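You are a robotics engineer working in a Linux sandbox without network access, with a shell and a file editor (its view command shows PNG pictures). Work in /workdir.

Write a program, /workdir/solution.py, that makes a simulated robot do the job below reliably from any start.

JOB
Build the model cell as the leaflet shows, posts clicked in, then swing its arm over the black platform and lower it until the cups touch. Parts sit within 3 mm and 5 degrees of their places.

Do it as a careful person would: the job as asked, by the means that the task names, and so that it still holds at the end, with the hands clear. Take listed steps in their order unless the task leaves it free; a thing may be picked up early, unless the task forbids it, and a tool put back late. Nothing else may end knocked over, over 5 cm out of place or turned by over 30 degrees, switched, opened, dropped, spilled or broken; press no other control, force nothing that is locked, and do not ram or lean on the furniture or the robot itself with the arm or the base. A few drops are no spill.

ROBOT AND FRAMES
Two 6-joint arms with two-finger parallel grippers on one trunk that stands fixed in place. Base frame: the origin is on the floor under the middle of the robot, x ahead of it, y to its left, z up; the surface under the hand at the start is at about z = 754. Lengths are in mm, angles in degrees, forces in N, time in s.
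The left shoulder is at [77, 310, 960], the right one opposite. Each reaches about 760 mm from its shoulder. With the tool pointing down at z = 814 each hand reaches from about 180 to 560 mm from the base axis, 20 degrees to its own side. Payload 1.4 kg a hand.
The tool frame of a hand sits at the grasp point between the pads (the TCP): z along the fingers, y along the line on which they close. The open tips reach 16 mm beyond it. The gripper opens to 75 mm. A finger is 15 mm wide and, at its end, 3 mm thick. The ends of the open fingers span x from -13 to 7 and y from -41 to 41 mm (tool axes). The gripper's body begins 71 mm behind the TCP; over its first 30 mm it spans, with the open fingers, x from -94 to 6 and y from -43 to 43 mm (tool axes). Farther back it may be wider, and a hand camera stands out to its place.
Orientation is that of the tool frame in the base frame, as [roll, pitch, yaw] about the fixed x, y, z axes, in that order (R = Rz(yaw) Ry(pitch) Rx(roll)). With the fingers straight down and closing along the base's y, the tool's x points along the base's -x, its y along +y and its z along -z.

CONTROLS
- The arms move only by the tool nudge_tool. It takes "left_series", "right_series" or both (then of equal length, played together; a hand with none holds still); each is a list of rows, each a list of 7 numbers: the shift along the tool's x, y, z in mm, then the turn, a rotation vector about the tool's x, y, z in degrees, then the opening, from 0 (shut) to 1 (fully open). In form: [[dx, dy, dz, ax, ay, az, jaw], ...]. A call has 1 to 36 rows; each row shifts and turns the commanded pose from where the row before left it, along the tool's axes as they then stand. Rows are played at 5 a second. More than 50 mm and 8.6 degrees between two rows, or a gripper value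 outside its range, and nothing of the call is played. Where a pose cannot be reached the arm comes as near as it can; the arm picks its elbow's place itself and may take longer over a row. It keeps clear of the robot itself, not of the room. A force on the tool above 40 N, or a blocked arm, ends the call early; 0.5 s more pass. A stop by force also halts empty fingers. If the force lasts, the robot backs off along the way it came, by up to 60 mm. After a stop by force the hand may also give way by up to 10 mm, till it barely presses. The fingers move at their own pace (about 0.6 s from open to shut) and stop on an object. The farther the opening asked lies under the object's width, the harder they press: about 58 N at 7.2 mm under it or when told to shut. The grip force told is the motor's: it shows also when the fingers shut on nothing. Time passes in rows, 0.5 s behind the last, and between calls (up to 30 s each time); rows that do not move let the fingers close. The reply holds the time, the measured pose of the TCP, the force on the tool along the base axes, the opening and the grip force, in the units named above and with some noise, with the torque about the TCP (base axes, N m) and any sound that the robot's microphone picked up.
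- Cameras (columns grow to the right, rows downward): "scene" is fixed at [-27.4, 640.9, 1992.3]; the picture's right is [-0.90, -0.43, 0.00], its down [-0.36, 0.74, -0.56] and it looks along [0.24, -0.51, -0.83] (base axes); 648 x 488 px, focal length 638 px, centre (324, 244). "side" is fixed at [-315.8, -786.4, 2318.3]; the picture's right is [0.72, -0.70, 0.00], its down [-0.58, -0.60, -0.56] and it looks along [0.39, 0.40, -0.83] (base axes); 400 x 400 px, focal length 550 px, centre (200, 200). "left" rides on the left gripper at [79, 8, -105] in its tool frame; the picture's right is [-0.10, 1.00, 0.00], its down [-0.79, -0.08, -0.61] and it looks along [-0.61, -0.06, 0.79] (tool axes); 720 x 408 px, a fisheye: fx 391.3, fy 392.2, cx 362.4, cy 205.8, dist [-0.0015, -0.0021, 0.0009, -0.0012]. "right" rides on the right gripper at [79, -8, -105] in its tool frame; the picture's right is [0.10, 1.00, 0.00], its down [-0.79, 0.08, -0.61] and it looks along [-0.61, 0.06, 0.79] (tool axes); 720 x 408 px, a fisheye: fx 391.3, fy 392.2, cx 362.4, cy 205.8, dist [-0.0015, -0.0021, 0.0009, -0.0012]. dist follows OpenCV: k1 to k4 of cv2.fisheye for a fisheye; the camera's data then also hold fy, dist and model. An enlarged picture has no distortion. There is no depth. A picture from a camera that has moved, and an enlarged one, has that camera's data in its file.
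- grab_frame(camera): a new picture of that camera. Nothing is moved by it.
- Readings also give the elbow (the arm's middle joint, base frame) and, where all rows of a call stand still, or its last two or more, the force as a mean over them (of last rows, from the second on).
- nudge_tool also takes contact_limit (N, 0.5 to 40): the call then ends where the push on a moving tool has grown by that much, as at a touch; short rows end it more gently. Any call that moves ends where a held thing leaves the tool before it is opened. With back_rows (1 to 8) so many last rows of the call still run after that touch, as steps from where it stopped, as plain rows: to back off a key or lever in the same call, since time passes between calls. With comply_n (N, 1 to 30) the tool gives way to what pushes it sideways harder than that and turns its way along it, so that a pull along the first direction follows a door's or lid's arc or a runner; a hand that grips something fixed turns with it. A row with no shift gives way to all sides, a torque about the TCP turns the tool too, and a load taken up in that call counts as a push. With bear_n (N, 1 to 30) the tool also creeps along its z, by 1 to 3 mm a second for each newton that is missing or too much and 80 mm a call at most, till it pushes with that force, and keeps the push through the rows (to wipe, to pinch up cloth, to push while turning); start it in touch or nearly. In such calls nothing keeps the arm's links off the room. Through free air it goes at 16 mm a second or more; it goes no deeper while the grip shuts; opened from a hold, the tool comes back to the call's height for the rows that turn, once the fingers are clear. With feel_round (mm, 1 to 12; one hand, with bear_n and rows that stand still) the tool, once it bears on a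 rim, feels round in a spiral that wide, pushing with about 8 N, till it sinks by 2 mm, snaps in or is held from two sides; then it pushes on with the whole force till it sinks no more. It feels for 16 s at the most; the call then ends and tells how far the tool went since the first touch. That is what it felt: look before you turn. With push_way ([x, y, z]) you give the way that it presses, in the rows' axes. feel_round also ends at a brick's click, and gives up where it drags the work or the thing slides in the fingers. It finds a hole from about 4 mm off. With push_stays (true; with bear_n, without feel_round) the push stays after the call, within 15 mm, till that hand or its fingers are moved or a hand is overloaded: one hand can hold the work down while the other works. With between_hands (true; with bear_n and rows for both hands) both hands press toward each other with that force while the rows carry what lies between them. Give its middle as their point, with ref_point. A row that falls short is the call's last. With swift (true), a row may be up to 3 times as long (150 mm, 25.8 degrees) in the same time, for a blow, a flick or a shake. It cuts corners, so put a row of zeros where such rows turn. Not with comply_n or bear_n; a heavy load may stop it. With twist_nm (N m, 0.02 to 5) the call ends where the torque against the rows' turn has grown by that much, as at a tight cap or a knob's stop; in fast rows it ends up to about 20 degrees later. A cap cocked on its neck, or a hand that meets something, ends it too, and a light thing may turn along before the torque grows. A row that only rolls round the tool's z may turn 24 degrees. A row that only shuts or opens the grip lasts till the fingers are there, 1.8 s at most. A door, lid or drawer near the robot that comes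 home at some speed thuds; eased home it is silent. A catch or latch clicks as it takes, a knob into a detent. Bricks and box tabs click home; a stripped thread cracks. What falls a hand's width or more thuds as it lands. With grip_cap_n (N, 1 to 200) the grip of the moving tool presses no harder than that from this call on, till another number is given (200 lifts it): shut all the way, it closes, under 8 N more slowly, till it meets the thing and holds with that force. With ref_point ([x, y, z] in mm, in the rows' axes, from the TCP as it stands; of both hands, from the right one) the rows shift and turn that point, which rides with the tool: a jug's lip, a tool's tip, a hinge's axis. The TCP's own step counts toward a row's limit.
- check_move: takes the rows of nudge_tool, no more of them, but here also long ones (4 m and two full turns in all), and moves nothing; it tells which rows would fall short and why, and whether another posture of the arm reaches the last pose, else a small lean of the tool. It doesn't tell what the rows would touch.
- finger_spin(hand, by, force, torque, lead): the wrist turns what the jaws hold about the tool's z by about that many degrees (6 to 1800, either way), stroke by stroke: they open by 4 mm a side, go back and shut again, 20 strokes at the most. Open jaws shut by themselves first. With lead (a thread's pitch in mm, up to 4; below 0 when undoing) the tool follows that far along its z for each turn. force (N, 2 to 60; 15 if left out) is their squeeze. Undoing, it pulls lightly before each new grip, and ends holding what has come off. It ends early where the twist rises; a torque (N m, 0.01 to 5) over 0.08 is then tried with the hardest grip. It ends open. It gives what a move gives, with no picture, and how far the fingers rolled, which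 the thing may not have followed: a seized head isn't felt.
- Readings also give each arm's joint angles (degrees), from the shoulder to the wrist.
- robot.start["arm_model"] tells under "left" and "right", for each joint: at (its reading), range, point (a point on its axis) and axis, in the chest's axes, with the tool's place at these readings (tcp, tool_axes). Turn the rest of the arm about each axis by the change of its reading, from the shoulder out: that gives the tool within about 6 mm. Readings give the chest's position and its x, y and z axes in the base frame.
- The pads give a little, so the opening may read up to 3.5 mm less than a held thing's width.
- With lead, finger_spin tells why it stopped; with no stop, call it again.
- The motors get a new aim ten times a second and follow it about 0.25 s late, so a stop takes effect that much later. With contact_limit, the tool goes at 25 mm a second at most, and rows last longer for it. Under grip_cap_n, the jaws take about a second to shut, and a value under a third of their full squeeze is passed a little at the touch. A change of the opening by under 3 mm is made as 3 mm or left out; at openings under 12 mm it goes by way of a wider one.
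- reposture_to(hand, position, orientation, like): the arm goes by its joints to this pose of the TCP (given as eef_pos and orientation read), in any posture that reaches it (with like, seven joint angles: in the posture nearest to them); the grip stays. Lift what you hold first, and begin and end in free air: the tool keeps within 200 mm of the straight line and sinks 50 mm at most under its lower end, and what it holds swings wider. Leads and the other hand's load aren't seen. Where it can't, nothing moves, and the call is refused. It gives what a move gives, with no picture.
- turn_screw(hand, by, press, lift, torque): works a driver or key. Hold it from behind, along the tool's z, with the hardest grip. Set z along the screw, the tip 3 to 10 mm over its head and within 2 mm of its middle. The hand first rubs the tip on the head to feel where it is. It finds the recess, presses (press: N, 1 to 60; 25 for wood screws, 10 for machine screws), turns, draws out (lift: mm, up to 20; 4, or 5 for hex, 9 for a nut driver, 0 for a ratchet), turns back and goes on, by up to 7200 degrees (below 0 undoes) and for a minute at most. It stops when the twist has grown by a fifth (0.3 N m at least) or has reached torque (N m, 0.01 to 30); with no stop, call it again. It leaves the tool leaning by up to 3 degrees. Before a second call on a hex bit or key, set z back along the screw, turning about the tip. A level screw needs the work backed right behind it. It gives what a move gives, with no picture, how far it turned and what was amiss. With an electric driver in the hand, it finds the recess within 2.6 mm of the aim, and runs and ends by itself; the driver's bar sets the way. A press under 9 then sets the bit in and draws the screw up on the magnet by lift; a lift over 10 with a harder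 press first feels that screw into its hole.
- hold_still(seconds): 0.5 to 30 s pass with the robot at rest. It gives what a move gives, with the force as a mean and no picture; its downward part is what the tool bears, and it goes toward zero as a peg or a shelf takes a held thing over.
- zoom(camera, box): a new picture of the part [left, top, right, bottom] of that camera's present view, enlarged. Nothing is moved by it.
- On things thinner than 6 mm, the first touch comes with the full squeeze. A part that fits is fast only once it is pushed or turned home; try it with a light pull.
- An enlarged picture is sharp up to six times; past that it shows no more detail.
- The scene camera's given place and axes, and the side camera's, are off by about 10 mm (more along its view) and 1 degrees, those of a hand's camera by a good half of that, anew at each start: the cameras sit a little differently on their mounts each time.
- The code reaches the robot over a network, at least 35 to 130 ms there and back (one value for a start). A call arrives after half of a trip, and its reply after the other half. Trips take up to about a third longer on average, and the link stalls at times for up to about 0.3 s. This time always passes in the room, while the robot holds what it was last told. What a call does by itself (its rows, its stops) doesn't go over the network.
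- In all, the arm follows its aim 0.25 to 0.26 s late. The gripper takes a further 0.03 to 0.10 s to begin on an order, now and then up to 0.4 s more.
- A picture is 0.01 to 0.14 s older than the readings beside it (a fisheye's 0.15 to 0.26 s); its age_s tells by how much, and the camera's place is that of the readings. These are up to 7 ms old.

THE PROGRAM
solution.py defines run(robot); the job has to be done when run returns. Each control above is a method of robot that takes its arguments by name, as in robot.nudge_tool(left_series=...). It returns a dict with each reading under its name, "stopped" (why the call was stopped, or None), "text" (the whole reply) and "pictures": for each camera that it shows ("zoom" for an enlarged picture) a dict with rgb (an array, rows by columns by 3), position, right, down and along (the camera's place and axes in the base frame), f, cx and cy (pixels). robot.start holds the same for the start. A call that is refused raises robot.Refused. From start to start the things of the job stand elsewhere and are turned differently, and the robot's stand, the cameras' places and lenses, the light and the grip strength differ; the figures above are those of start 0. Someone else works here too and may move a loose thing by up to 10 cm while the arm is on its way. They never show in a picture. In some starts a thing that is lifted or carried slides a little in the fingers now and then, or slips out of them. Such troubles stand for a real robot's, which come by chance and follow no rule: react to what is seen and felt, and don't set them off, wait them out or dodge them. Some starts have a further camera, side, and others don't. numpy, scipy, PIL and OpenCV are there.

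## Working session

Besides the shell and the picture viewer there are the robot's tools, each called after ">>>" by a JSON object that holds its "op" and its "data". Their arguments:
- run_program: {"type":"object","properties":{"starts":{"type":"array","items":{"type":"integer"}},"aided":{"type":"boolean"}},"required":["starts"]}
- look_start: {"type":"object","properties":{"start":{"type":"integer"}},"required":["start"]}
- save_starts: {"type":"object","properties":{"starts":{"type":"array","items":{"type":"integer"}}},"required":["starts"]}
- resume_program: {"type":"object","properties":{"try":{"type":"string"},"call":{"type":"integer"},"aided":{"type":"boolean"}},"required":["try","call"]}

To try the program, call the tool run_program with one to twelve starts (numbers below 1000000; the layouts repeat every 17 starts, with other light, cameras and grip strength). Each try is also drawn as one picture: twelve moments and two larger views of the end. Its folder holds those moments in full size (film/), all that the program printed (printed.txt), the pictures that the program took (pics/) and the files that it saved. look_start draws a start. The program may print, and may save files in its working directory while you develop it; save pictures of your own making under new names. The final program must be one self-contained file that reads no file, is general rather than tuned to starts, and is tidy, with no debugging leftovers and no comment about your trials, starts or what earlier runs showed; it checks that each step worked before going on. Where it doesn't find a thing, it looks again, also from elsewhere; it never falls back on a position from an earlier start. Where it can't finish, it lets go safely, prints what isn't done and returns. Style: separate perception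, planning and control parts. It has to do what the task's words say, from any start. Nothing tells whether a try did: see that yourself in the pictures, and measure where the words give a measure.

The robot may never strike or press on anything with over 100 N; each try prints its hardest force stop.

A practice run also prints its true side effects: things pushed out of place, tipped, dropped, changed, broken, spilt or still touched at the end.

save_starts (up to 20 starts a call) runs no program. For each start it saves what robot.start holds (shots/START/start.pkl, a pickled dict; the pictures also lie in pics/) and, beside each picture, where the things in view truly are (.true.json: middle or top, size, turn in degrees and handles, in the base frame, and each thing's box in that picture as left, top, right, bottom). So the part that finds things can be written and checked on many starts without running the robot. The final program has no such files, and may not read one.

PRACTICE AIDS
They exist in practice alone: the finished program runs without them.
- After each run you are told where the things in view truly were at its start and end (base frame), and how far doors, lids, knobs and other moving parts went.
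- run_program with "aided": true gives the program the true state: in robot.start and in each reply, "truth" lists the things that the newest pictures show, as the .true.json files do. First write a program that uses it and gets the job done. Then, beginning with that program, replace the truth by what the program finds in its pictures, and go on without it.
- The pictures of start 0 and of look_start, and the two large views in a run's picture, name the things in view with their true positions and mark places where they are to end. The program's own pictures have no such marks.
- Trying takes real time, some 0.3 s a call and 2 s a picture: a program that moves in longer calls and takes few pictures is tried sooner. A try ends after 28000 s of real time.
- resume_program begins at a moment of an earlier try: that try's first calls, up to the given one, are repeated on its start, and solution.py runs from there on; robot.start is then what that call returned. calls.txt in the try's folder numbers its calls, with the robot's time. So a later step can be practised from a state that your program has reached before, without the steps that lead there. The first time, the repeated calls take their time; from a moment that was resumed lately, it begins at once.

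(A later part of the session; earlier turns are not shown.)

```bash
cd /workdir; cat src/z_dev.py lg.py build.sh exp.sh sub.py
```

```text
# ---- development hooks (not part of the final program) ----
import copy as _copy, time as _time, traceback as _tb, pickle as _pk, os as _os
np.set_printoptions(precision=2, suppress=True, linewidth=220)
_MOST, _TROUBLES = 480, 4
_out = open('out.txt', 'w', buffering=1); _t0 = _time.time(); _n = {'call': 0, 'fit': 0}; _rec = []
def _log(*a): print('%6.1f c%d' % (_time.time() - _t0, _n['call']), *a, file=_out)
def _kname(k): return next(n.lower() for n, v in globals().items() if v is k)
def _hl(T):
    return 'p%s h%.0f l%.0f' % (T[:3, 3].round(1), heading_of(np.cross(T[:3, 1], UP)), np.degrees(np.arctan2(T[:3, 2] @ unit(np.cross(T[:3, 1], UP)), -T[2, 2])))
class _Spy:
    def __init__(s, r): s._r = r; s.start = r.start; _n['truth'] = r.start.get('truth'); _truth('x', UP)
    def __getattr__(s, k):
        f = getattr(s._r, k)
        if k == 'Refused': return f
        def g(**kw):
            _n['call'] in _states or _snap(); _n['call'] += 1
            if _n['call'] > _MOST or _n.get('troubles', 0) > _TROUBLES: raise RuntimeError('dev cap')
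            r = f(**kw)
            for p in r.get('pictures', {}).values(): p['_call'] = _n['call']
            if r.get('truth'): _n['truth'] = r['truth']
            return r
        return g
def _wrap(owner, name, after):
    f = owner[name] if isinstance(owner, dict) else getattr(owner, name)
    def g(*a, **k):
        t = _time.time(); r = f(*a, **k); after(r, _time.time() - t, *a, **k); return r
    owner.__setitem__(name, g) if isinstance(owner, dict) else setattr(owner, name, g)
_vi = View.__init__
def _view_init(s, p): _vi(s, p); s.picture = p
View.__init__ = _view_init
def _after_play(r, t, arm, poses, rest=2, **o):
    e = step_between(arm.aim, arm.reading)
    extra = [l[:130] for l in arm.reply['text'].splitlines() if not l.startswith(('left_', 'right_', 'chest', 'time_s', 'left joints', 'right joints'))]
    _log('   play', arm.side[0], len(poses), o or '', _hl(arm.tool), 'err', e[3:].round(1), 'r%.1f' % (norm(e[:3]) / DEG), 'F', arm.force.round(0), 'w', arm.width, *extra)
    _rec.append(dict(what='play', call=_n['call'], side=arm.side, aim=arm.aim, angles=arm.angles, reply={k: v for k, v in arm.reply.items() if k.startswith(arm.side)}))
_wrap(Arm, 'play', _after_play)
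def _draw(view, edges, pose):
    im = np.ascontiguousarray(cv2.resize(view.picture['rgb'], None, fx=2, fy=2, interpolation=cv2.INTER_CUBIC)); tc = inverse(view.pose) @ pose
    for e in edges:
        l = carry(tc, e.points); px = view.pixels(l)
        for p in px[view.shows(px) & (l[:, 2] > 0)]: cv2.circle(im, tuple(np.round((p * 2 - .5) * 8).astype(int).tolist()), 8, (0, 255, 0), -1, cv2.LINE_AA, 3)
    return im
def _after_locate(r, t, view, expected, cov, obstacles):
    view.plate = plate_outline(view.pose[:3, 3], obstacles) if r else []
    d = (view.pose @ frame((0, 0, 130)))[:3, 3] - (expected @ frame((0, 0, 130)))[:3, 3]
    _log('  plate', 'sh %.2f n %d rot %s tcp %s' % (r.share, r.count, (r.x[:3] / DEG).round(2), d.round(1)) if r else None)
    _rec.append(dict(what='plate', call=_n['call'], pose=view.pose, expected=expected, cov=cov, obstacles=vars(obstacles)))
_wrap(globals(), 'locate_camera', _after_locate)
def _truth(name, place):
    T = _n.get('truth') or []; T = T['things'] if isinstance(T, dict) else T
    for t in T:
        if t['name'] == 'model arm turret': _n['pivot'] = vec(*t['pivot'][:2], 754)
    if 'pivot' not in _n: return ''
    near = [(np.array(t['centre']) - _n['pivot'] - (55 * UP - 1 if name == 'post' else 0) * UP, t.get('yaw')) for t in T if name.split()[-1] in t['name']]
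    return 'TRUE %s %s' % min(near, key=lambda p: norm(p[0] - place)) if near else ''
def _after_measure(r, t, views, kind, guess, prior, obstacles, *a, **k):
    _n.setdefault('fits', []).append(r)
_wrap(globals(), 'measure', _after_measure)
def _report(what, pose, views, kind, guess, obstacles, **more):
    fits, _n['fits'] = _n['fits'], []; v = views[-1]; shown = pose if pose is not None else fits[0][0]
    _log('  ' + what, _kname(kind), pose is not None and pose[:3, 3].round(1), 'h%.0f' % heading_of(shown[:, 0]), 'tilt', (shown[:2, 2] / DEG).round(1), 'd', (step_between(guess, shown) / [DEG, DEG, DEG, 1, 1, 1]).round(1),
         *['%s%.2f/%d' % ('*' * (p is pose), f.share, f.count) for p, f in sorted(fits, key=lambda x: -x[1].share)[:3]], _truth(kind.name, shown[:3, 3]))
    _rec.append(dict(what=what, call=_n['call'], kind=_kname(kind), calls=[x.picture.get('_call') for x in views], poses=[x.pose for x in views], guess=guess, result=pose, obstacles=vars(obstacles), hidden=[np.packbits(x.hidden) for x in views], **more))
    edges = [e._replace(points=carry(shown, e.points)) for e in kind.outline(carry(inverse(shown), v.pose[:3, 3]))] + getattr(v, 'plate', [])
    cv2.imwrite('fit_%03d.jpg' % _n['call'], _draw(v, edges, np.eye(4))[..., ::-1], [1, 80])
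_wrap(globals(), 'measure_resting', lambda r, t, views, thing, ob, wide: _report('resting', r and r.pose, views, (r or thing).kind, thing.pose, ob, wide=wide))
_wrap(globals(), 'measure_held', lambda r, t, view, kind, guess, ob: _report('held', r, [view], kind, guess, ob))
_wrap(Planner, 'route', lambda r, t, s, a, b: _log('  route', len(r), 'clear %.0f..%.0f' % (s.clearance(a), s.clearance(b)), 'q', (b / DEG).round(), 't%.1f' % t))
_wrap(globals(), 'plan_transfer', lambda r, t, s, th, *a: _log(' plan', _kname(th.kind), th.place.round(), r and (round(r.score), r.arm.side, r.lean, round(heading_of(r.pose[:, 0]))), 't%.1f' % t))
_wrap(globals(), 'plan_handhold', lambda r, t, b, goal: _log(' handhold', goal, r and (round(r.score), r.arm.side, r.point.round(), _hl(r.grip), r.grip[2, 1].round(2), r.end), 't%.1f' % t))
def _after_model(r, t, views, guesses, sigma):
    _log('  model', r, 'guesses', len(guesses), guesses[0], 't%.1f' % t); v = views[-1]; pose = model_pose(guesses[0] if r is None else r)
    edges = [e._replace(points=carry(pose, e.points)) for e in model_outline(carry(inverse(pose), v.pose[:3, 3]))] + getattr(v, 'plate', [])
    cv2.imwrite('fit_%03d.jpg' % _n['call'], _draw(v, edges, np.eye(4))[..., ::-1], [1, 80])
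_wrap(globals(), 'measure_model', _after_model)
_wrap(globals(), 'model_setting', lambda r, *a: _log('  setting', r))
_wrap(Bench, 'take_stock', lambda r, t, s, v: _n.__setitem__('fits', []) or _log(' stock', [(_kname(x.kind)[:2], *x.place[:2].round().tolist()) for x in s.things if not x.built], 't%.1f' % t))
_ti = Trouble.__init__
def _trouble(s, *a): _ti(s, *a); _n['troubles'] = _n.get('troubles', 0) + 1; _log('TROUBLE', type(s).__name__, *a); print('c%d' % _n['call'], *a)
Trouble.__init__ = _trouble
_states = {}
def _plain(o):
    if isinstance(o, _Spy): return ('robot',)
    if isinstance(o, Kind): return ('kind', _kname(o))
    if isinstance(o, tuple) and hasattr(o, '_fields'): return ('nt', type(o).__name__, [_plain(x) for x in o])
    if isinstance(o, Job): o = _copy.copy(o); del o.arms
    if type(o).__name__ in ('Job', 'Arm', 'Chain', 'Calibration', 'Bench', 'Thing', 'Load'):
        return ('obj', type(o).__name__, {k: _plain({a: b for a, b in v.items() if a != 'pictures'} if k == 'reply' else v) for k, v in vars(o).items()})
    if isinstance(o, (list, tuple)): return (type(o).__name__, [_plain(x) for x in o])
    if isinstance(o, dict): return ('dict', {k: _plain(v) for k, v in o.items()})
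    return ('raw', o.copy() if isinstance(o, np.ndarray) else o)
def _alive(p, robot):
    t = p[0]
    if t == 'robot': return robot
    if t == 'kind': return globals()[p[1].upper().replace(' ', '_')]
    if t == 'nt': return globals()[p[1]](*[_alive(x, robot) for x in p[2]])
    if t == 'obj':
        o = object.__new__(globals()[p[1]]); vars(o).update({k: _alive(v, robot) for k, v in p[2].items()})
        if p[1] == 'Job': o.arms = o.bench.arms
        return o
    if t in ('list', 'tuple'): return {'list': list, 'tuple': tuple}[t](_alive(x, robot) for x in p[1])
    if t == 'dict': return {k: _alive(v, robot) for k, v in p[1].items()}
    return p[1]
_wrap(Job, '__init__', lambda r, t, s, robot: _n.__setitem__('job', s))
def _snap(*a, **k): _states[_n['call']] = _pk.dumps(_plain(_n['job']))
_pl = Arm.play
def _play(s, *a, **k): _snap(); return _pl(s, *a, **k)
Arm.play = _play
_run = run
def run(robot):
    robot = _Spy(robot)
    try:
        if '_STATE' in globals():
            _n['call'] = _CALL; _n['job'] = _alive(_pk.loads(_STATE), robot); experiment(_n['job'])
        elif 'experiment' in globals(): experiment(Job(robot))
        else: _run(robot)
    except Exception: _log(_tb.format_exc()); print(_tb.format_exc()[-400:])
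    _snap(); _log('end'); _pk.dump(_rec, open('rec.pkl', 'wb')); _pk.dump(_states, open('states.pkl', 'wb'))
import sys,re,glob
run,a,b=sys.argv[1],int(sys.argv[2]),int(sys.argv[3]); allp=len(sys.argv)>4
for l in open(glob.glob(f'runs/{run}*/out.txt')[0]):
    m=re.match(r'\s*[\d.]+ c(\d+)\s+(.*)',l)
    if not m:
        print(l.rstrip()[:150]); continue
    c,t=int(m[1]),m[2]
    if not a<=c<=b: continue
    if t.startswith('play') and not allp and not re.search(r'w [\d.]+ \S|grip_cap',t): continue
    if t.startswith('route') and not allp: continue
    if t.startswith('plate sh') and not (allp and sys.argv[4]=='p'): continue
    t=re.sub(r'\s+',' ',t).replace('[ ','[').replace(' ]',']').replace('.0,',',').replace('.0)',')').replace("'",'').replace('. ',' ').replace('.]',']').replace('-0 ','0 ')
    if t.startswith(('held','resting')): t=re.sub(r' h-?\d+ tilt',' t',t)
    print(c,t[:200])
#!/bin/bash
# build.sh [final]
cd /workdir
if [ "$1" = final ]; then cat src/[a-y]_*.py > solution.py; else cat src/[a-z]_*.py > solution.py; fi
python3 -m py_compile solution.py && wc -l solution.py
#!/bin/bash
# usage: exp.sh experiment_file [try_dir call]
cd /workdir; ./build.sh >/dev/null; cat $1 >> solution.py
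if [ -n "$2" ]; then python3 - "$2" "$3" >> solution.py <<'P'
import sys,pickle,zlib,base64
s=pickle.load(open('runs/'+sys.argv[1]+'/states.pkl','rb'))[int(sys.argv[2])]
print("\nimport zlib as _z, base64 as _b\n_CALL=%s\n_STATE=_z.decompress(_b.b64decode(%r))"%(sys.argv[2],base64.b64encode(zlib.compress(s))))
P
fi; python3 -c "exec(compile(open('solution.py').read().replace(\"open('out.txt'\",\"open('/tmp/out.txt'\"),'s','exec'))"; wc solution.py
def sub(f,a,b,n=1):
    f='/workdir/src/'+f if '/' not in f else f
    s=open(f).read(); assert s.count(a)>=1,(f,a); open(f,'w').write(s.replace(a,b) if n==0 else s.replace(a,b,n))
```

```bash
cd /workdir; python3 lg.py 026_start0 0 135 | cut -c1-190
```

```text
2 stock [(ch, -117, 443), (ch, -49, 255), (ch, -197, -65), (po, 39, 251), (po, 43, 343), (po, 43, 295), (pl, -17, -293)] t0.9
20 model [70.19 35.13] guesses 1 [70 35] t0.1
22 stock [(ch, -117, 445), (ch, -49, 257), (ch, -197, -63), (po, 43, 245), (po, 47, 297), (po, 43, 345), (pl, -17, -287)] t4.5
22 plan cheese [-49 257 1] (350, right, 0, 120) t3.7
24 resting cheese [-51 258 1.6] t [0 0] d [0 0 0 -2 1.3 0.6] *0.88/121 0.88/120 0.30/41 TRUE [-51 258 1] 153.0
24 stock [(ch, -117, 445), (ch, -51, 258), (ch, -197, -63), (po, 43, 245), (po, 47, 297), (po, 43, 345), (pl, -17, -287)] t0.0
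26 resting cheese [-50.7 257.7 1.9] t [0 0] d [0 0 0 0.2 -0.3 0.3] 0.87/123 *0.81/114 TRUE [-51 258 1] 153.0
31 held cheese [-52.8 255.7 45.6] t [0.5 0.4] d [0 0.1 0 -0.3 0.6 -0.7] *0.80/112 0.80/112 TRUE [-53 256 45] 153.0
33 held cheese [-76.2 121.7 37.5] t [0.2 0.1] d [0 -0.1 0 0 0.1 -0.1] 0.68/95 *0.66/93 TRUE [-76 122 38] 109.0
35 held cheese [-74.8 120.7 27.2] t [0 -0.4] d [0 0.1 0 0 -0.4 0.3] *0.71/99 0.70/98 TRUE [-75 121 27] 108.0
37 held cheese [-74.8 120.1 15.5] t [0.3 -0.1] d [0 0 0 0 0 0.1] 0.69/97 *0.68/95 TRUE [-75 121 15] 108.0
41 resting cheese [-75 120.2 15.4] t [0 0] d [0 0 0 -0.2 0.1 0.4] *0.96/135 TRUE [-75 121 15] 108.0
41 plan cheese [-197 -63 1] (263, right, -20, -15) t3.2
44 resting cheese [-200.2 -60.4 1] t [0 0] d [0 0 0 -3.3 2.8 -0] *0.94/114 0.94/114 0.23/30 TRUE [-200 -61 1] -136.0
44 stock [(ch, -117, 445), (ch, -200, -60), (po, 43, 245), (po, 47, 297), (po, 43, 345), (pl, -17, -287)] t0.0
46 resting cheese [-200.3 -60.6 1.7] t [0 0] d [0 0 0 -0.1 -0.1 0.7] *0.99/97 TRUE [-200 -61 1] -136.0
51 held cheese [-200.9 -61.3 51] t [0.1 0.3] d [0 0 0 0.9 -0.2 -0.6] *0.82/73 0.72/82 TRUE [-201 -61 51] -136.0
52 play r 32 p[-128.3 35.6 109.6] h42 l-18 err [0 0 0] r0.0 F [0 0 -1] w 0.0 stopped in row 22 (right hand): the held thing left the tool; the commanded pose is now the measured one
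52 TROUBLE Halted the right arm did not get through its move
56 stock [(ch, -117, 445), (po, 43, 245), (po, 47, 297), (po, 43, 345), (pl, -17, -287), (ch, -89, 16)] t0.2
60 resting cheese [-74.9 120.6 14.8] t [0 0] d [0 0 0 0.1 0.4 -0.7] *0.96/270 TRUE [-75 121 15] 108.0
60 stock [(ch, -117, 445), (po, 43, 245), (po, 47, 297), (po, 43, 345), (pl, -17, -287), (ch, -89, 16)] t0.1
63 stock [(ch, -117, 445), (po, 43, 245), (po, 47, 297), (po, 43, 345), (pl, -17, -287), (ch, -89, 16)] t0.0
63 plan cheese [-89 16 15] None t3.9
63 plan cheese [-117 445 1] (324, left, 20, -75) t3.4
65 resting cheese [-116.9 443.1 0.5] t [0 -0] d [0 0 0 0 -1.7 -0.5] *0.96/134 0.96/134 0.45/62 TRUE [-118 444 1] 27.0
65 stock [(ch, -117, 443), (po, 43, 245), (po, 47, 297), (po, 43, 345), (pl, -17, -287), (ch, -89, 16)] t0.0
67 resting cheese [-117.2 443.1 0.3] t [0 -0] d [0 0 0 -0.3 0 -0.2] *0.98/136 TRUE [-118 444 1] 27.0
72 held cheese [-120.3 442.2 48.9] t [0.7 0.3] d [0 0 0 -0.6 1.7 -0.3] 0.90/125 *0.88/122 TRUE [-121 443 50] 27.0
74 held cheese [-75.1 117 70.3] t [0.3 0.1] d [0 -0.1 0 -0.1 0.1 0] 0.66/92 *0.65/91 TRUE [-75 117 70] 72.0
77 held cheese [-77.7 121 51.4] t [0.3 -0.1] d [0 -0.1 0 0 0 -0] 0.56/78 *0.53/73 TRUE [-78 121 52] 72.0
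79 held cheese [-74.3 119.3 46.8] t [-0.2 0.4] d [0 -0.1 0 0.1 -0.1 -0] 0.54/75 *0.53/73 TRUE [-75 120 47] 72.0
83 resting cheese [-75.7 118.3 45.3] t [0 0] d [0 0 0 -1.4 -1 0.3] *0.99/94 TRUE [-75 118 45] 72.0
83 plan cheese [-89 16 15] None t3.6
85 stock [(po, 43, 245), (po, 47, 297), (po, 43, 345), (pl, -17, -287)] t0.1
87 plate None
87 stock [(po, 43, 245), (po, 47, 297), (po, 43, 345), (pl, -17, -287)] t0.1
89 plate None
89 stock [(po, 43, 245), (po, 47, 297), (po, 43, 345), (pl, -17, -287)] t0.1
91 plate None
91 stock [(po, 43, 245), (po, 47, 297), (po, 43, 345), (pl, -17, -287)] t0.1
93 plate None
93 stock [(po, 43, 245), (po, 47, 297), (po, 43, 345), (pl, -17, -287)] t0.1
95 stock [(po, 43, 245), (po, 47, 297), (po, 43, 345), (pl, -17, -287), (ch, -93, 12)] t0.1
95 plan cheese [-93 12 15] None t4.6
97 stock [(po, 43, 245), (po, 47, 297), (po, 43, 345), (pl, -17, -287), (ro, -93, 16)] t0.3
97 plan rolled_cheese [-93 16 26] None t0.3
99 stock [(po, 43, 245), (po, 47, 297), (po, 43, 345), (pl, -17, -287)] t0.2
101 plate None
101 stock [(po, 43, 245), (po, 47, 297), (po, 43, 345), (pl, -17, -287)] t0.1
103 plate None
103 stock [(po, 43, 245), (po, 47, 297), (po, 43, 345), (pl, -17, -287)] t0.1
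105 plate None
105 stock [(po, 43, 245), (po, 47, 297), (po, 43, 345), (pl, -17, -287)] t0.1
107 plate None
107 stock [(po, 43, 245), (po, 47, 297), (po, 43, 345), (pl, -17, -287)] t0.1
109 stock [(po, 43, 245), (po, 47, 297), (po, 43, 345), (pl, -17, -287), (ro, -81, -12)] t0.3
109 plan rolled_cheese [-81 -12 26] None t0.2
111 stock [(po, 43, 245), (po, 47, 297), (po, 43, 345), (pl, -17, -287), (ro, -93, 16)] t0.5
111 plan rolled_cheese [-93 16 26] None t0.5
113 stock [(po, 43, 245), (po, 47, 297), (po, 43, 345), (pl, -17, -287)] t0.2
115 plate None
115 stock [(po, 43, 245), (po, 47, 297), (po, 43, 345), (pl, -17, -287)] t0.1
117 plate None
117 stock [(po, 43, 245), (po, 47, 297), (po, 43, 345), (pl, -17, -287)] t0.1
119 plate None
119 stock [(po, 43, 245), (po, 47, 297), (po, 43, 345), (pl, -17, -287)] t0.1
121 plate None
121 stock [(po, 43, 245), (po, 47, 297), (po, 43, 345), (pl, -17, -287)] t0.1
123 stock [(po, 43, 245), (po, 47, 297), (po, 43, 345), (pl, -17, -287), (ro, -81, -12)] t0.5
123 plan rolled_cheese [-81 -12 26] None t0.4
125 stock [(po, 43, 245), (po, 47, 297), (po, 43, 345), (pl, -17, -287), (ro, -93, 16)] t0.3
125 plan rolled_cheese [-93 16 26] None t0.2
127 stock [(po, 43, 245), (po, 47, 297), (po, 43, 345), (pl, -17, -287), (ch, -89, 8)] t0.2
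127 plan cheese [-89 8 15] None t5.3
127 TROUBLE Trouble no part for the next step could be picked up
132 resting cheese [-74.8 120.7 14.8] t [0 0] d [0 0 0 0.1 0.1 0] *1.00/119 TRUE [-75 121 15] 108.0
132 resting cheese [-75.1 117.9 44.8] t [0 0] d [0 0 0 0.6 -0.5 -0.5] *0.92/134 TRUE [-75 118 45] 72.0
132 stock [(po, 43, 245), (po, 47, 297), (po, 43, 345), (pl, -17, -287)] t0.2
135 stock [(po, 43, 245), (po, 47, 297), (po, 43, 345), (pl, -17, -287)] t0.2
  File "solution.py", line 2083, in run
    left = next((steps[k:] for k, (_, step) in enumerate(steps) if not step()), [])
  File "solution.py", line 2083, in <genexpr>
    left = next((steps[k:] for k, (_, step) in enumerate(steps) if not step()), [])
                                                                       ~~~~^^
  File "solution.py", line 2000, in stack_cheeses
    arm = self.fetch(lambda: strays() or self.search(CHEESE), goal, 25 * UP)
  File "solution.py", line 1819, in fetch
    raise Trouble("no part for the next step could be picked up")
<run_path>.Trouble: no part for the next step could be picked up

During handling of the above exception, another exception occurred:

Traceback (most recent call last):
  File "solution.py", line 2217, in run
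    else: _run(robot)
          ~~~~^^^^^^^
  File "solution.py", line 2089, in run
    job.recover()
    ~~~~~~~~~~~^^
  File "solution.py", line 2068, in recover
    self.check_stack()
    ~~~~~~~~~~~~~~~~^^
  File "solution.py", line 1975, in check_stack
    arm, views = self.views_of(DISC + 40 * UP, 260, (-40, 40))
                 ~~~~~~~~~~~~~^^^^^^^^^^^^^^^^^^^^^^^^^^^^^^^^
  File "solution.py", line 1683, in views_of
    views = [view for view in (self.look_at(arm, point, turned, distance) for turned in turns) if view]
                              ^^^^^^^^^^^^^^^^^^^^^^^^^^^^^^^^^^^^^^^^^^^^^^^^^^^^^^^^^^^^^^^^
  File "solution.py", line 1683, in <genexpr>
    views = [view for view in (self.look_at(arm, point, turned, distance) for turned in turns) if view]
                               ~~~~~~~~~~~~^^^^^^^^^^^^^^^^^^^^^^^^^^^^^^
  File "solution.py", line 1640, in look_at
    self.travel(arm, tool)
    ~~~~~~~~~~~^^^^^^^^^^^
  File "solution.py", line 1626, in travel
    arm.follow(planner.route(arm.angles, goal))
    ~~~~~~~~~~^^^^^^^^^^^^^^^^^^^^^^^^^^^^^^^^^
  File "solution.py", line 1496, in follow
    self.go(aims[1:], rest=1)
    ~~~~~~~^^^^^^^^^^^^^^^^^^
  File "solution.py", line 1485, in go
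    if not self.play(aims, rest):
           ~~~~~~~~~^^^^^^^^^^^^
  File "solution.py", line 2208, in _play
    def _play(s, *a, **k): _snap(); return _pl(s, *a, **k)
                                           ~~~^^^^^^^^^^^^
  File "solution.py", line 2127, in g
    t = _time.time(); r = f(*a, **k); after(r, _time.time() - t, *a, **k); return r
                          ~^^^^^^^^^
  File "solution.py", line 1474, in play
    self.reply = self.robot.nudge_tool(**{self.side + "_series": rows[first:first + 36]}, **options)
                 ~~~~~~~~~~~~~~~~~~~~~^^^^^^^^^^^^^^^^^^^^^^^^^^^^^^^^^^^^^^^^^^^^^^^^^^^^^^^^^^^^^^
  File "solution.py", line 2118, in g
    if _n['call'] > _MOST or _n.get('troubles', 0) > _TROUBLES: raise RuntimeError('dev cap')
                                                                ^^^^^^^^^^^^^^^^^^^^^^^^^^^^^
RuntimeError: dev cap
```

View /workdir/runs/026_start0/film.png

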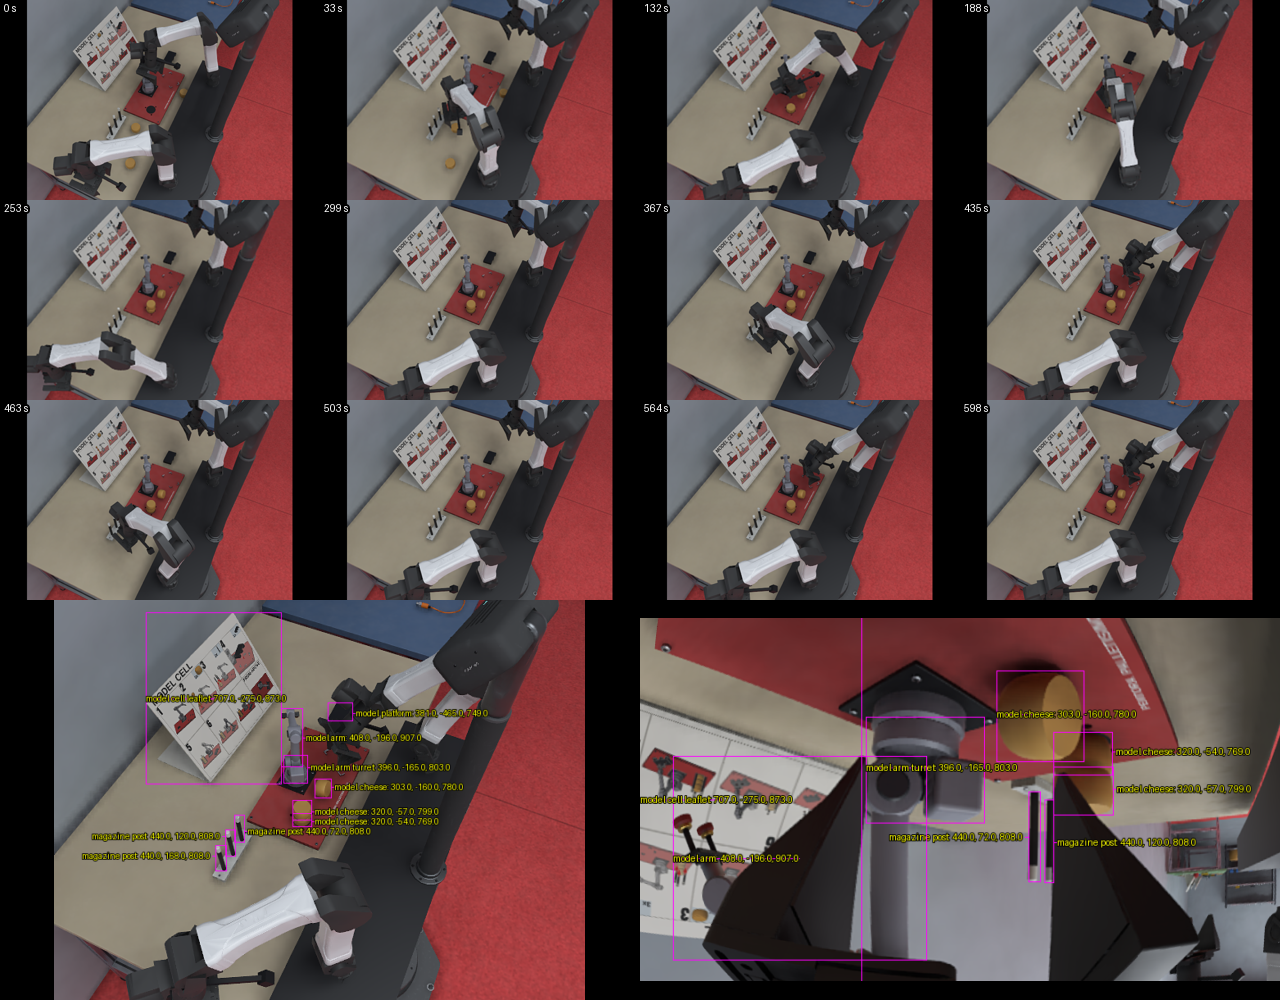

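```bash
cd /workdir; python3 lg.py 026_start1 22 200 | grep -v '^ \|^Trace\|^$\|^During\|Error' | cut -c1-190
```

```text
22 stock [(ch, -96, 327), (ch, 120, 219), (ch, 132, 367), (po, 44, 347), (po, 44, 299), (po, 44, 251), (pl, -68, -293)] t4.2
22 plan cheese [-96 327 1] (346, left, 0, -30) t3.2
24 resting cheese [-95.9 325.9 1.1] t [0 -0] d [0 0 0 -0.2 -1 0.1] *0.96/136 0.96/136 0.34/47 TRUE [-96 326 1] -124.0
24 stock [(ch, -96, 326), (ch, 120, 219), (ch, 132, 367), (po, 44, 347), (po, 44, 299), (po, 44, 251), (pl, -68, -293)] t0.0
26 resting cheese [-95.8 325.9 1.1] t [0 -0] d [0 0 0 0.1 0 -0] *0.94/133 TRUE [-96 326 1] -124.0
31 held cheese [-96.9 326.5 48.5] t [0.2 -0] d [0.1 0 0 0.2 -0.1 -0.4] 0.86/121 *0.86/120 TRUE [-97 326 48] -124.0
33 held cheese [-75 120.2 41.8] t [-0.4 0] d [0 0 0 -0.1 -0.1 0.1] *0.74/103 0.74/103 TRUE [-75 120 42] -19.0
35 held cheese [-76.6 120.8 26] t [0 -0.2] d [0 0 0 -0.2 -0.3 0.2] *0.68/95 0.68/95 TRUE [-77 121 26] -19.0
37 held cheese [-74.8 119.9 15.3] t [0 -0.2] d [0 0 0 0.2 0.3 -0.2] *0.69/97 0.68/95 TRUE [-75 120 15] -19.0
41 resting cheese [-75 119.7 15.6] t [0 0] d [0 0 0 -0.2 -0.2 0.6] *0.86/121 TRUE [-75 120 15] -19.0
41 plan cheese [120 219 1] (307, left, 20, 0) t2.7
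43 resting cheese [119.6 222.7 0.7] t [0 0] d [0 0 0 -0.8 3.8 -0.3] *0.98/137 0.98/137 0.38/53 TRUE [119 222 1] 50.0
43 stock [(ch, 120, 223), (ch, 132, 367), (po, 44, 347), (po, 44, 299), (po, 44, 251), (pl, -68, -293)] t0.0
45 resting cheese [119.9 222 0] t [0 0] d [0 0 0 0.3 -0.8 -0.7] *0.96/133 TRUE [119 222 1] 50.0
50 held cheese [117 222 42.6] t [0.8 -0.4] d [0 0 0 0.9 -0.1 -0.1] *0.95/132 0.95/132 TRUE [116 223 44] 50.0
52 held cheese [-76.6 120.6 67.4] t [0.5 -0.4] d [0 0 0 -0.1 0 0] *0.70/97 0.70/97 TRUE [-77 121 68] 35.0
54 held cheese [-75.8 119.8 56.2] t [0.1 -0] d [0 0 0 -0.1 0.1 0] 0.65/90 *0.63/88 TRUE [-76 120 56] 35.0
56 held cheese [-75 119.3 44.6] t [0 0.1] d [0 0 0 0.3 -0.2 -0.1] 0.78/82 *0.77/81 TRUE [-76 119 45] 35.0
60 resting cheese [-75.7 119.7 44.7] t [0 -0] d [0 0 0 -0.7 0.4 -0.3] *0.97/91 TRUE [-76 120 45] 35.0
60 plan cheese [132 367 1] (323, left, 20, -15) t2.7
62 plate None
62 resting cheese [130.2 368.9 -0.1] t [0 -0] d [0 0 0 -2.2 2 -1.1] *0.99/138 0.99/138 0.40/56 TRUE [130 370 1] -65.0
62 stock [(ch, 130, 369), (po, 44, 347), (po, 44, 299), (po, 44, 251), (pl, -68, -293)] t0.0
64 plate None
64 resting cheese [129.3 368.9 0.4] t [0 -0] d [0 0 0 -0.8 0 0.5] *0.91/97 TRUE [130 370 1] -65.0
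69 plate None
69 held cheese [127.6 368.1 43.7] t [0.8 -0.1] d [0 0.1 0 1.7 -0.5 -0.3] *0.91/126 0.91/126 TRUE [126 370 44] -66.0
71 held cheese [-75.5 122.3 97.7] t [0.2 -0.2] d [0.1 0 0 -0.2 0 0.1] 0.71/99 *0.70/97 TRUE [-76 122 98] -65.0
73 held cheese [-74.4 121.3 87.4] t [-0.1 0] d [0 0 0 0 0 0] *0.65/90 0.65/90 TRUE [-75 121 88] -66.0
75 held cheese [-74.8 120.5 74.6] t [0 0] d [-0.1 0 0 0.3 -0.1 -0.1] 0.60/84 *0.59/82 TRUE [-75 121 75] -66.0
79 resting cheese [-75.9 121 75] t [0 -0] d [0 0 0 -1.1 0.5 0] *0.97/91 TRUE [-75 121 75] -66.0
83 resting cheese [-74.7 120.2 15.6] t [0 0] d [0 0 0 0.3 0.5 0] *1.00/127 TRUE [-75 120 15] -19.0
83 resting cheese [-75.4 119.6 44.5] t [0 -0] d [0 0 0 0.3 -0.1 -0.2] *1.00/42 TRUE [-76 120 45] 35.0
83 resting cheese [-75.3 120.8 74.8] t [0 -0] d [0 0 0 0.6 -0.1 -0.2] *0.97/178 TRUE [-75 121 75] -66.0
83 stock [(po, 44, 347), (po, 44, 299), (po, 44, 251), (pl, -68, -293)] t0.0
83 plan post [44 251 0] (286, left, 10, -75) t1.8
85 resting post [45.3 247.2 0.4] t [0 -0] d [0 0 0 1 -3.8 0.4] *1.00/100 1.00/90 TRUE [45 247 0] -90.0
85 stock [(po, 44, 347), (po, 44, 299), (po, 45, 247), (pl, -68, -293)] t0.0
87 resting post [45.3 247.3 0.9] t [0 -0] d [0 0 0 0 0.1 0.6] *0.98/95 TRUE [45 247 0] -90.0
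92 held post [42.3 249.2 35.7] t [0.5 -0.3] d [0.1 0.1 0 -0.1 0.2 -0.4] 0.95/112 *0.94/111 TRUE [43 248 34] -90.0
94 held post [-37.4 113.3 32.5] t [5.7 3.3] d [-2.9 5.9 -0.1 -10.5 -5.4 0.5] *0.86/101 0.76/79 TRUE [-28 119 31] -165.0
97 held post [-39.8 119.7 16.3] t [0.1 -0] d [0.2 -0.5 0 0.7 0 -0.3] *0.88/86 0.87/101 TRUE [-36 122 16] -165.0
99 held post [-42.8 119.4 9.1] t [0.2 0] d [-0.4 0.8 0 -1.8 -0.8 -0.4] *0.90/84 0.86/99 TRUE [-37 122 9] -165.0
101 held post [-40.1 118.8 8.7] t [-0.9 -0.1] d [0.3 -0.9 0 1.3 0.5 -0.3] 0.86/98 *0.84/81 TRUE [-36 121 9] -165.0
103 held post [-33.8 122.9 2.8] t [-7.4 -3.5] d [3.7 -7.1 0 7.7 4 -6.1] *0.92/107 0.89/84 TRUE [-37 121 9] -165.0
114 plan post [-42 120 0] (249, left, 10, -120) t2.2
121 TROUBLE Trouble a post does not click in
125 resting cheese [-77 120.5 15.8] t [0 0] d [0 0 0 -2.4 0.3 0.2] *0.79/81 0.78/85 TRUE [-77 120 15] -20.0
125 resting cheese [-92.7 131.1 74.6] t [-2.8 -3.7] d [3.7 -2.8 0 -17.3 11.5 30.1] *0.98/82 0.61/36 TRUE [-93 131 75] -57.0
125 resting cheese [-93.9 122.3 54.6] t [0.2 0.8] d [-0.8 0.2 0 -18.6 1.4 -20.2] *0.91/29 0.08/7 TRUE [-88 121 45] 29.0
125 stock [(po, 44, 347), (po, 44, 299), (pl, -68, -293), (ch, -93, 131), (ch, -94, 122), (po, -42, 120)] t0.1
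128 stock [(po, 44, 347), (po, 44, 299), (pl, -68, -293), (ch, -93, 131), (ch, -94, 122), (po, -42, 120)] t0.0
128 plan cheese [-93 131 75] (282, left, 0, -135) t3.2
130 resting cheese [-93.1 130.8 74.1] t [-2.8 -3.7] d [0 0 0 -0.4 -0.3 -0.5] *0.94/72 TRUE [-93 131 75] -57.0
130 stock [(po, 44, 347), (po, 44, 299), (pl, -68, -293), (ch, -93, 131), (ch, -94, 122), (po, -42, 120)] t0.0
132 resting cheese [-92.9 130.8 74.3] t [-2.8 -3.7] d [0 0 0 0.2 0 0.2] *0.98/83 TRUE [-93 131 75] -57.0
136 play l 6 p[-92.2 137 125.3] h-135 l-5 err [0 0 0] r0.0 F [-2 0 1] w 10.2 stopped in row 8 (left hand): the held thing left the tool; the commanded pose is now the measured one
136 TROUBLE Halted the left arm did not get through its move
137 play l 0 p[-91.7 137.3 125.3] h-135 l-5 err [0.5 0.3 0] r0.1 F [0 0 -1] w 17.9 heard: thud
142 stock [(po, 44, 347), (po, 44, 299), (pl, -68, -293), (ch, -94, 122), (po, -42, 120)] t0.1
146 resting cheese [-76.8 120.1 15.7] t [0 0] d [0 0 0 0.2 -0.4 -0.1] *0.97/76 TRUE [-77 120 15] -20.0
146 stock [(po, 44, 347), (po, 44, 299), (pl, -68, -293), (ch, -94, 122), (po, -42, 120)] t0.2
149 stock [(po, 44, 347), (po, 44, 299), (pl, -68, -293), (ch, -94, 122), (po, -42, 120)] t0.1
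149 plan cheese [-94 122 55] (317, left, 20, 0) t4.2
151 resting rolled_cheese [-87.9 119.8 44.5] t [-7.1 0.4] d [0.1 -7.3 5.2 6 -2.5 -10.1] *0.90/79 0.72/51 0.51/32 TRUE [-89 120 45] 29.0
151 stock [(po, 44, 347), (po, 44, 299), (pl, -68, -293), (ro, -88, 120), (po, -42, 120)] t0.1
151 plan rolled_cheese [-88 120 45] (112, right, 0, -10) t0.2
155 resting rolled_cheese [-86 119.7 44.4] t [-7.1 -0.2] d [0 0 5 1.9 -0.1 -0.1] 0.86/92 *0.71/74 0.57/38 TRUE [-89 120 45] 29.0
155 stock [(po, 44, 347), (po, 44, 299), (pl, -68, -293), (ro, -86, 120), (po, -42, 120)] t0.1
157 resting rolled_cheese [-86.9 119.5 44.1] t [-7.1 -0.3] d [0 0 0.9 -0.8 -0.2 -0.3] 0.76/81 *0.72/76 TRUE [-89 120 45] 29.0
163 plan cheese [-87 119 33] (292, left, 20, -15) t4.5
166 resting rolled_cheese [-60.2 120.9 18.1] t [-6.1 -1] d [1.2 -6 -3.9 26.6 1.4 -15.4] *0.85/62 0.64/42 0.54/37 TRUE [-57 121 15] -19.0
166 stock [(po, 44, 347), (po, 44, 299), (pl, -68, -293), (ro, -60, 121), (po, -42, 120)] t0.1
166 plan rolled_cheese [-60 121 18] None t0.3
168 stock [(po, 44, 347), (po, 44, 299), (pl, -68, -293), (po, -42, 120), (ch, -188, 118)] t0.2
168 plan cheese [-188 118 1] (321, left, 20, -90) t3.5
170 resting cheese [-188.9 114.3 0.5] t [0 -0] d [0 0 0 -1 -3.9 -0.5] *1.00/140 1.00/140 0.43/60 TRUE [-189 115 1] 36.0
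170 stock [(po, 44, 347), (po, 44, 299), (pl, -68, -293), (po, -42, 120), (ch, -189, 114)] t0.1
172 resting cheese [-188.8 114 0.3] t [0 -0] d [0 0 0 0.1 -0.3 -0.2] *0.94/130 TRUE [-189 115 1] 36.0
180 held cheese [-182.4 115.5 47.5] t [-1.7 -0.7] d [0 0.4 0 -0.2 -0.5 -0.1] 0.92/128 *0.91/126 TRUE [-182 116 48] 35.0
182 held cheese [-76.9 117.8 69.1] t [0 0.4] d [-0.4 0 0 0.3 -0.1 -0.3] *0.66/92 0.66/92 TRUE [-77 118 70] 123.0
184 held cheese [-76.3 118.8 56.6] t [-0.1 0.4] d [-0.3 0 0 -0.3 0.1 0.1] 0.69/96 *0.67/93 TRUE [-76 119 57] 124.0
186 held cheese [-75.4 119.4 45.4] t [0 0.4] d [-0.3 0 0 -0.1 0 0.1] *0.68/94 0.68/94 TRUE [-75 120 46] 124.0
190 resting cheese [-75.8 119.3 44.9] t [0 0] d [0 0 0 -0.4 -0.1 -0.1] *1.00/93 TRUE [-75 119 45] 124.0
192 stock [(po, 44, 347), (po, 44, 299), (pl, -68, -293), (po, -42, 120)] t0.1
194 plate None
194 stock [(po, 44, 347), (po, 44, 299), (pl, -68, -293), (po, -42, 120)] t0.1
196 plate None
196 stock [(po, 44, 347), (po, 44, 299), (pl, -68, -293), (po, -42, 120)] t0.1
198 stock [(po, 44, 347), (po, 44, 299), (pl, -68, -293), (po, -42, 120)] t0.1
200 plate None
200 stock [(po, 44, 347), (po, 44, 299), (pl, -68, -293), (po, -42, 120)] t0.1
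<run_path>.Trouble: no cheese is to be seen
```

View /workdir/runs/026_start1/film.png

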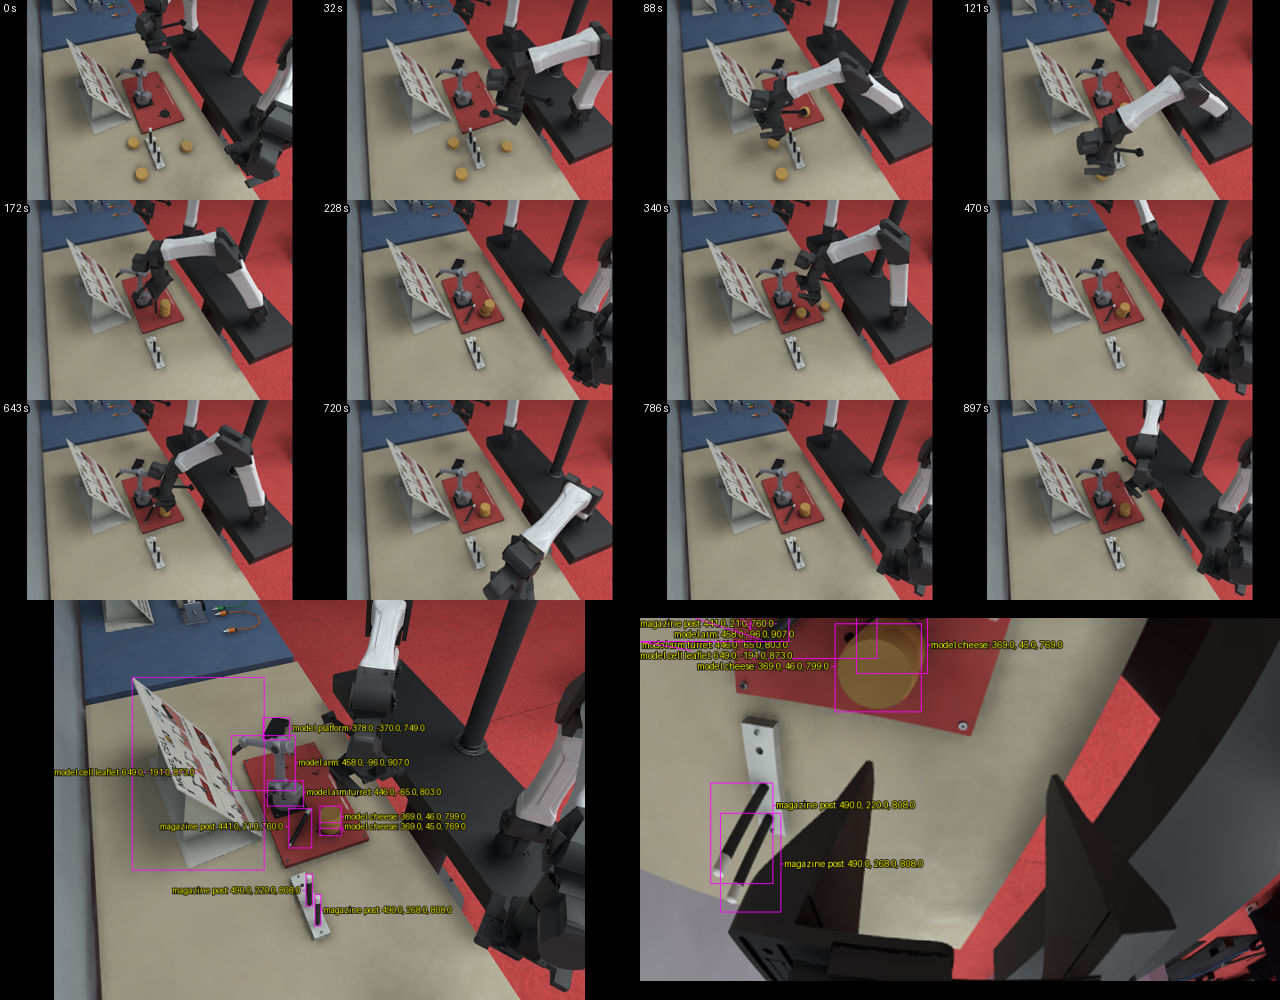

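```bash
cd /workdir; cat crop.py; python3 lg.py 026_start1 88 121 p | grep -v '^ \|^Trace\|^$\|^During\|Error' | cut -c1-170; python3 crop.py 026_start1 420 60 1020 700 0.7 3 92 94 97 99 101 103
```

```text
# crop.py run x0 y0 x1 y1 scale cols calls...   (coordinates in the 720x408 picture)
import sys,glob,cv2,numpy as np
run=glob.glob(f'runs/{sys.argv[1]}*')[0]; x0,y0,x1,y1=[2*int(v) for v in sys.argv[2:6]]; s=float(sys.argv[6]); cols=int(sys.argv[7]); ims=[]
for c in sys.argv[8:]:
    im=cv2.resize(cv2.imread(f'{run}/fit_{int(c):03d}.jpg')[y0:y1,x0:x1],None,fx=s,fy=s,interpolation=cv2.INTER_AREA); cv2.putText(im,c,(3,14),0,.5,(0,255,0),1); ims.append(im)
h=max(i.shape[0] for i in ims);w=max(i.shape[1] for i in ims);W=np.zeros((h*((len(ims)+cols-1)//cols),w*cols,3),np.uint8)
for k,i in enumerate(ims): W[k//cols*h:k//cols*h+i.shape[0],k%cols*w:k%cols*w+i.shape[1]]=i
cv2.imwrite('v/a.png',W)
88 play l 6 p[44.3 253.7 116.2] h-75 l10 err [0.3 1.2 4.1] r0.4 F [0 1 -0] w 32.3
89 play l 3 p[43.6 252.3 110.7] h-75 l10 err [0 1 2.8] r0.1 F [-1 0 1] w 32.3
90 play l 0 p[44.2 252.1 110.6] h-75 l10 err [0.6 0.8 2.6] r0.3 F [-1 1 0] w 10.9
91 play l 5 p[42 253.3 145.7] h-75 l10 err [-2.3 1.1 -4.7] r0.7 F [0 0 -0] w 10.9
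92 plate sh 0.96 n 162 rot [0.09 0.01 0.07] tcp [0.3 1 0.1]
92 held post [42.3 249.2 35.7] t [0.5 -0.3] d [0.1 0.1 0 -0.1 0.2 -0.4] 0.95/112 *0.94/111 TRUE [43 248 34] -90.0
92 route 3 clear 25..17 q [36 43 64 80 83 -113] t0.2
93 play l 14 p[-23.3 122.1 141.7] h-150 l10 err [-1.7 -0.4 1.6] r0.4 F [0 -1 -0] w 10.9
94 plate sh 0.96 n 189 rot [0 0.05 0.17] tcp [0.7 0.5 0.1]
94 held post [-37.4 113.3 32.5] t [5.7 3.3] d [-2.9 5.9 -0.1 -10.5 -5.4 0.5] *0.86/101 0.76/79 TRUE [-28 119 31] -165.0
95 play l 4 p[-35.6 122.5 124.1] h-150 l4 err [-0.4 0.4 -3.3] r0.6 F [1 -1 -1] w 10.9
96 play l 3 p[-35.8 122.5 127.4] h-150 l4 err [-0.9 0.9 -3.3] r0.6 F [0 0 -1] w 10.9
97 plate sh 0.96 n 170 rot [0.01 0.09 0.18] tcp [0.5 0.6 0.1]
97 held post [-39.8 119.7 16.3] t [0.1 -0] d [0.2 -0.5 0 0.7 0 -0.3] *0.88/86 0.87/101 TRUE [-36 122 16] -165.0
98 play l 12 p[-37.7 122.8 120.3] h-150 l3 err [-1.6 0.8 6.6] r0.5 F [0 1 3] w 10.9
99 plate sh 0.95 n 167 rot [0.06 0.07 0.12] tcp [-0.1 -0.1 0]
99 held post [-42.8 119.4 9.1] t [0.2 0] d [-0.4 0.8 0 -1.8 -0.8 -0.4] *0.90/84 0.86/99 TRUE [-37 122 9] -165.0
100 play l 12 p[-36.2 122.7 120] h-150 l3 err [-0.3 0.5 5.6] r0.3 F [-3 2 2] w 10.9
101 plate sh 0.96 n 167 rot [-0.01 0.04 0] tcp [-0.4 -0.8 0.3]
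101 held post [-40.1 118.8 8.7] t [-0.9 -0.1] d [0.3 -0.9 0 1.3 0.5 -0.3] 0.86/98 *0.84/81 TRUE [-36 121 9] -165.0
102 play l 12 p[-36.9 123.1 120.3] h-150 l4 err [-1 0.3 5.8] r0.3 F [0 0 2] w 10.9
103 plate sh 0.94 n 163 rot [0.01 0.06 -0.03] tcp [-0.6 -0.5 0.1]
103 held post [-33.8 122.9 2.8] t [-7.4 -3.5] d [3.7 -7.1 0 7.7 4 -6.1] *0.92/107 0.89/84 TRUE [-37 121 9] -165.0
104 play l 3 p[-38.1 122.7 119.8] h-150 l4 err [10.3 -2.6 20] r3.5 F [-1 -1 7] w 10.9
105 play l 2 p[-38.8 123.2 119.5] h-150 l4 err [15.5 -3.9 30.1] r5.4 F [-2 1 11] w 10.9
106 play l 2 p[-39.1 123.4 119.2] h-150 l4 err [21.2 -5.6 39.9] r7.3 F [1 0 15] w 10.9
107 play l 2 p[-39.7 123.5 119.1] h-150 l4 err [26.9 -7.6 49.5] r9.1 F [-1 2 18] w 10.9
108 play l 2 p[-40.2 122.9 118.3] h-150 l4 err [32.8 -10.3 58.1] r10.8 F [-1 0 21] w 10.9
109 play l 2 p[-43.8 123.2 116.2] h-150 l5 err [35.8 -12.5 65.6] r11.8 F [-1 0 25] w 10.9
110 play l 2 p[-72.4 107.7 102.3] h-151 l12 err [14.2 -30 62.6] r9.6 F [-6 -1 25] w 10.9
111 play l 11 p[-39.1 122.5 102] h-150 l4 err [-1.6 0.1 -0.3] r0.4 F [-1 0 -0] w 10.9
112 play l 0 p[-38.3 122.9 101.6] h-150 l4 err [-0.8 0.5 -0.7] r0.2 F [0 0 -0] w 18.9
113 play l 0 p[-38.4 123.2 101.6] h-150 l4 err [-0.9 0.8 -0.7] r0.2 F [0 1 -1] w 32.0
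114 play l 3 p[-39.6 124.7 137.9] h-150 l4 err [-1.2 1.5 -3.6] r0.3 F [0 1 -1] w 32.0
114 plan post [-42 120 0] (249, left, 10, -120) t2.2
114 route 2 clear 12..20 q [37 39 68 75 82 -81] t0.0
115 play l 6 p[-39.4 125.9 154.5] h-120 l10 err [-0.9 0.2 1.5] r0.3 F [-1 0 0] w 0.0
116 plate sh 0.96 n 131 rot [0 -0.03 -0.06] tcp [-0.2 -0.6 0]
117 play l 8 p[-38.7 126.1 131.7] h-120 l10 err [-0.9 -0.1 2.7] r0.5 F [1 0 1] w 0.0
118 plate sh 0.95 n 122 rot [0.04 -0.02 -0.08] tcp [-0.2 -0.4 -0.1]
119 play l 3 p[-46.4 128.2 113.8] h-120 l10 err [-0.3 1.2 2.1] r0.6 F [0 0 0] w 0.0
120 play l 1 p[-41.7 126.6 109.7] h-120 l10 err [-2.6 1.5 -3.8] r0.7 F [1 -1 -0] w 0.0
121 play l 3 p[-43.9 128.1 131.4] h-120 l10 err [-2.2 1.6 -3.3] r0.4 F [0 0 -1] w 0.0
121 TROUBLE Trouble a post does not click in
121 route 2 clear 0..57 q [37 28 84 68 89 -40] t0.0
<run_path>.Trouble: no cheese is to be seen
```

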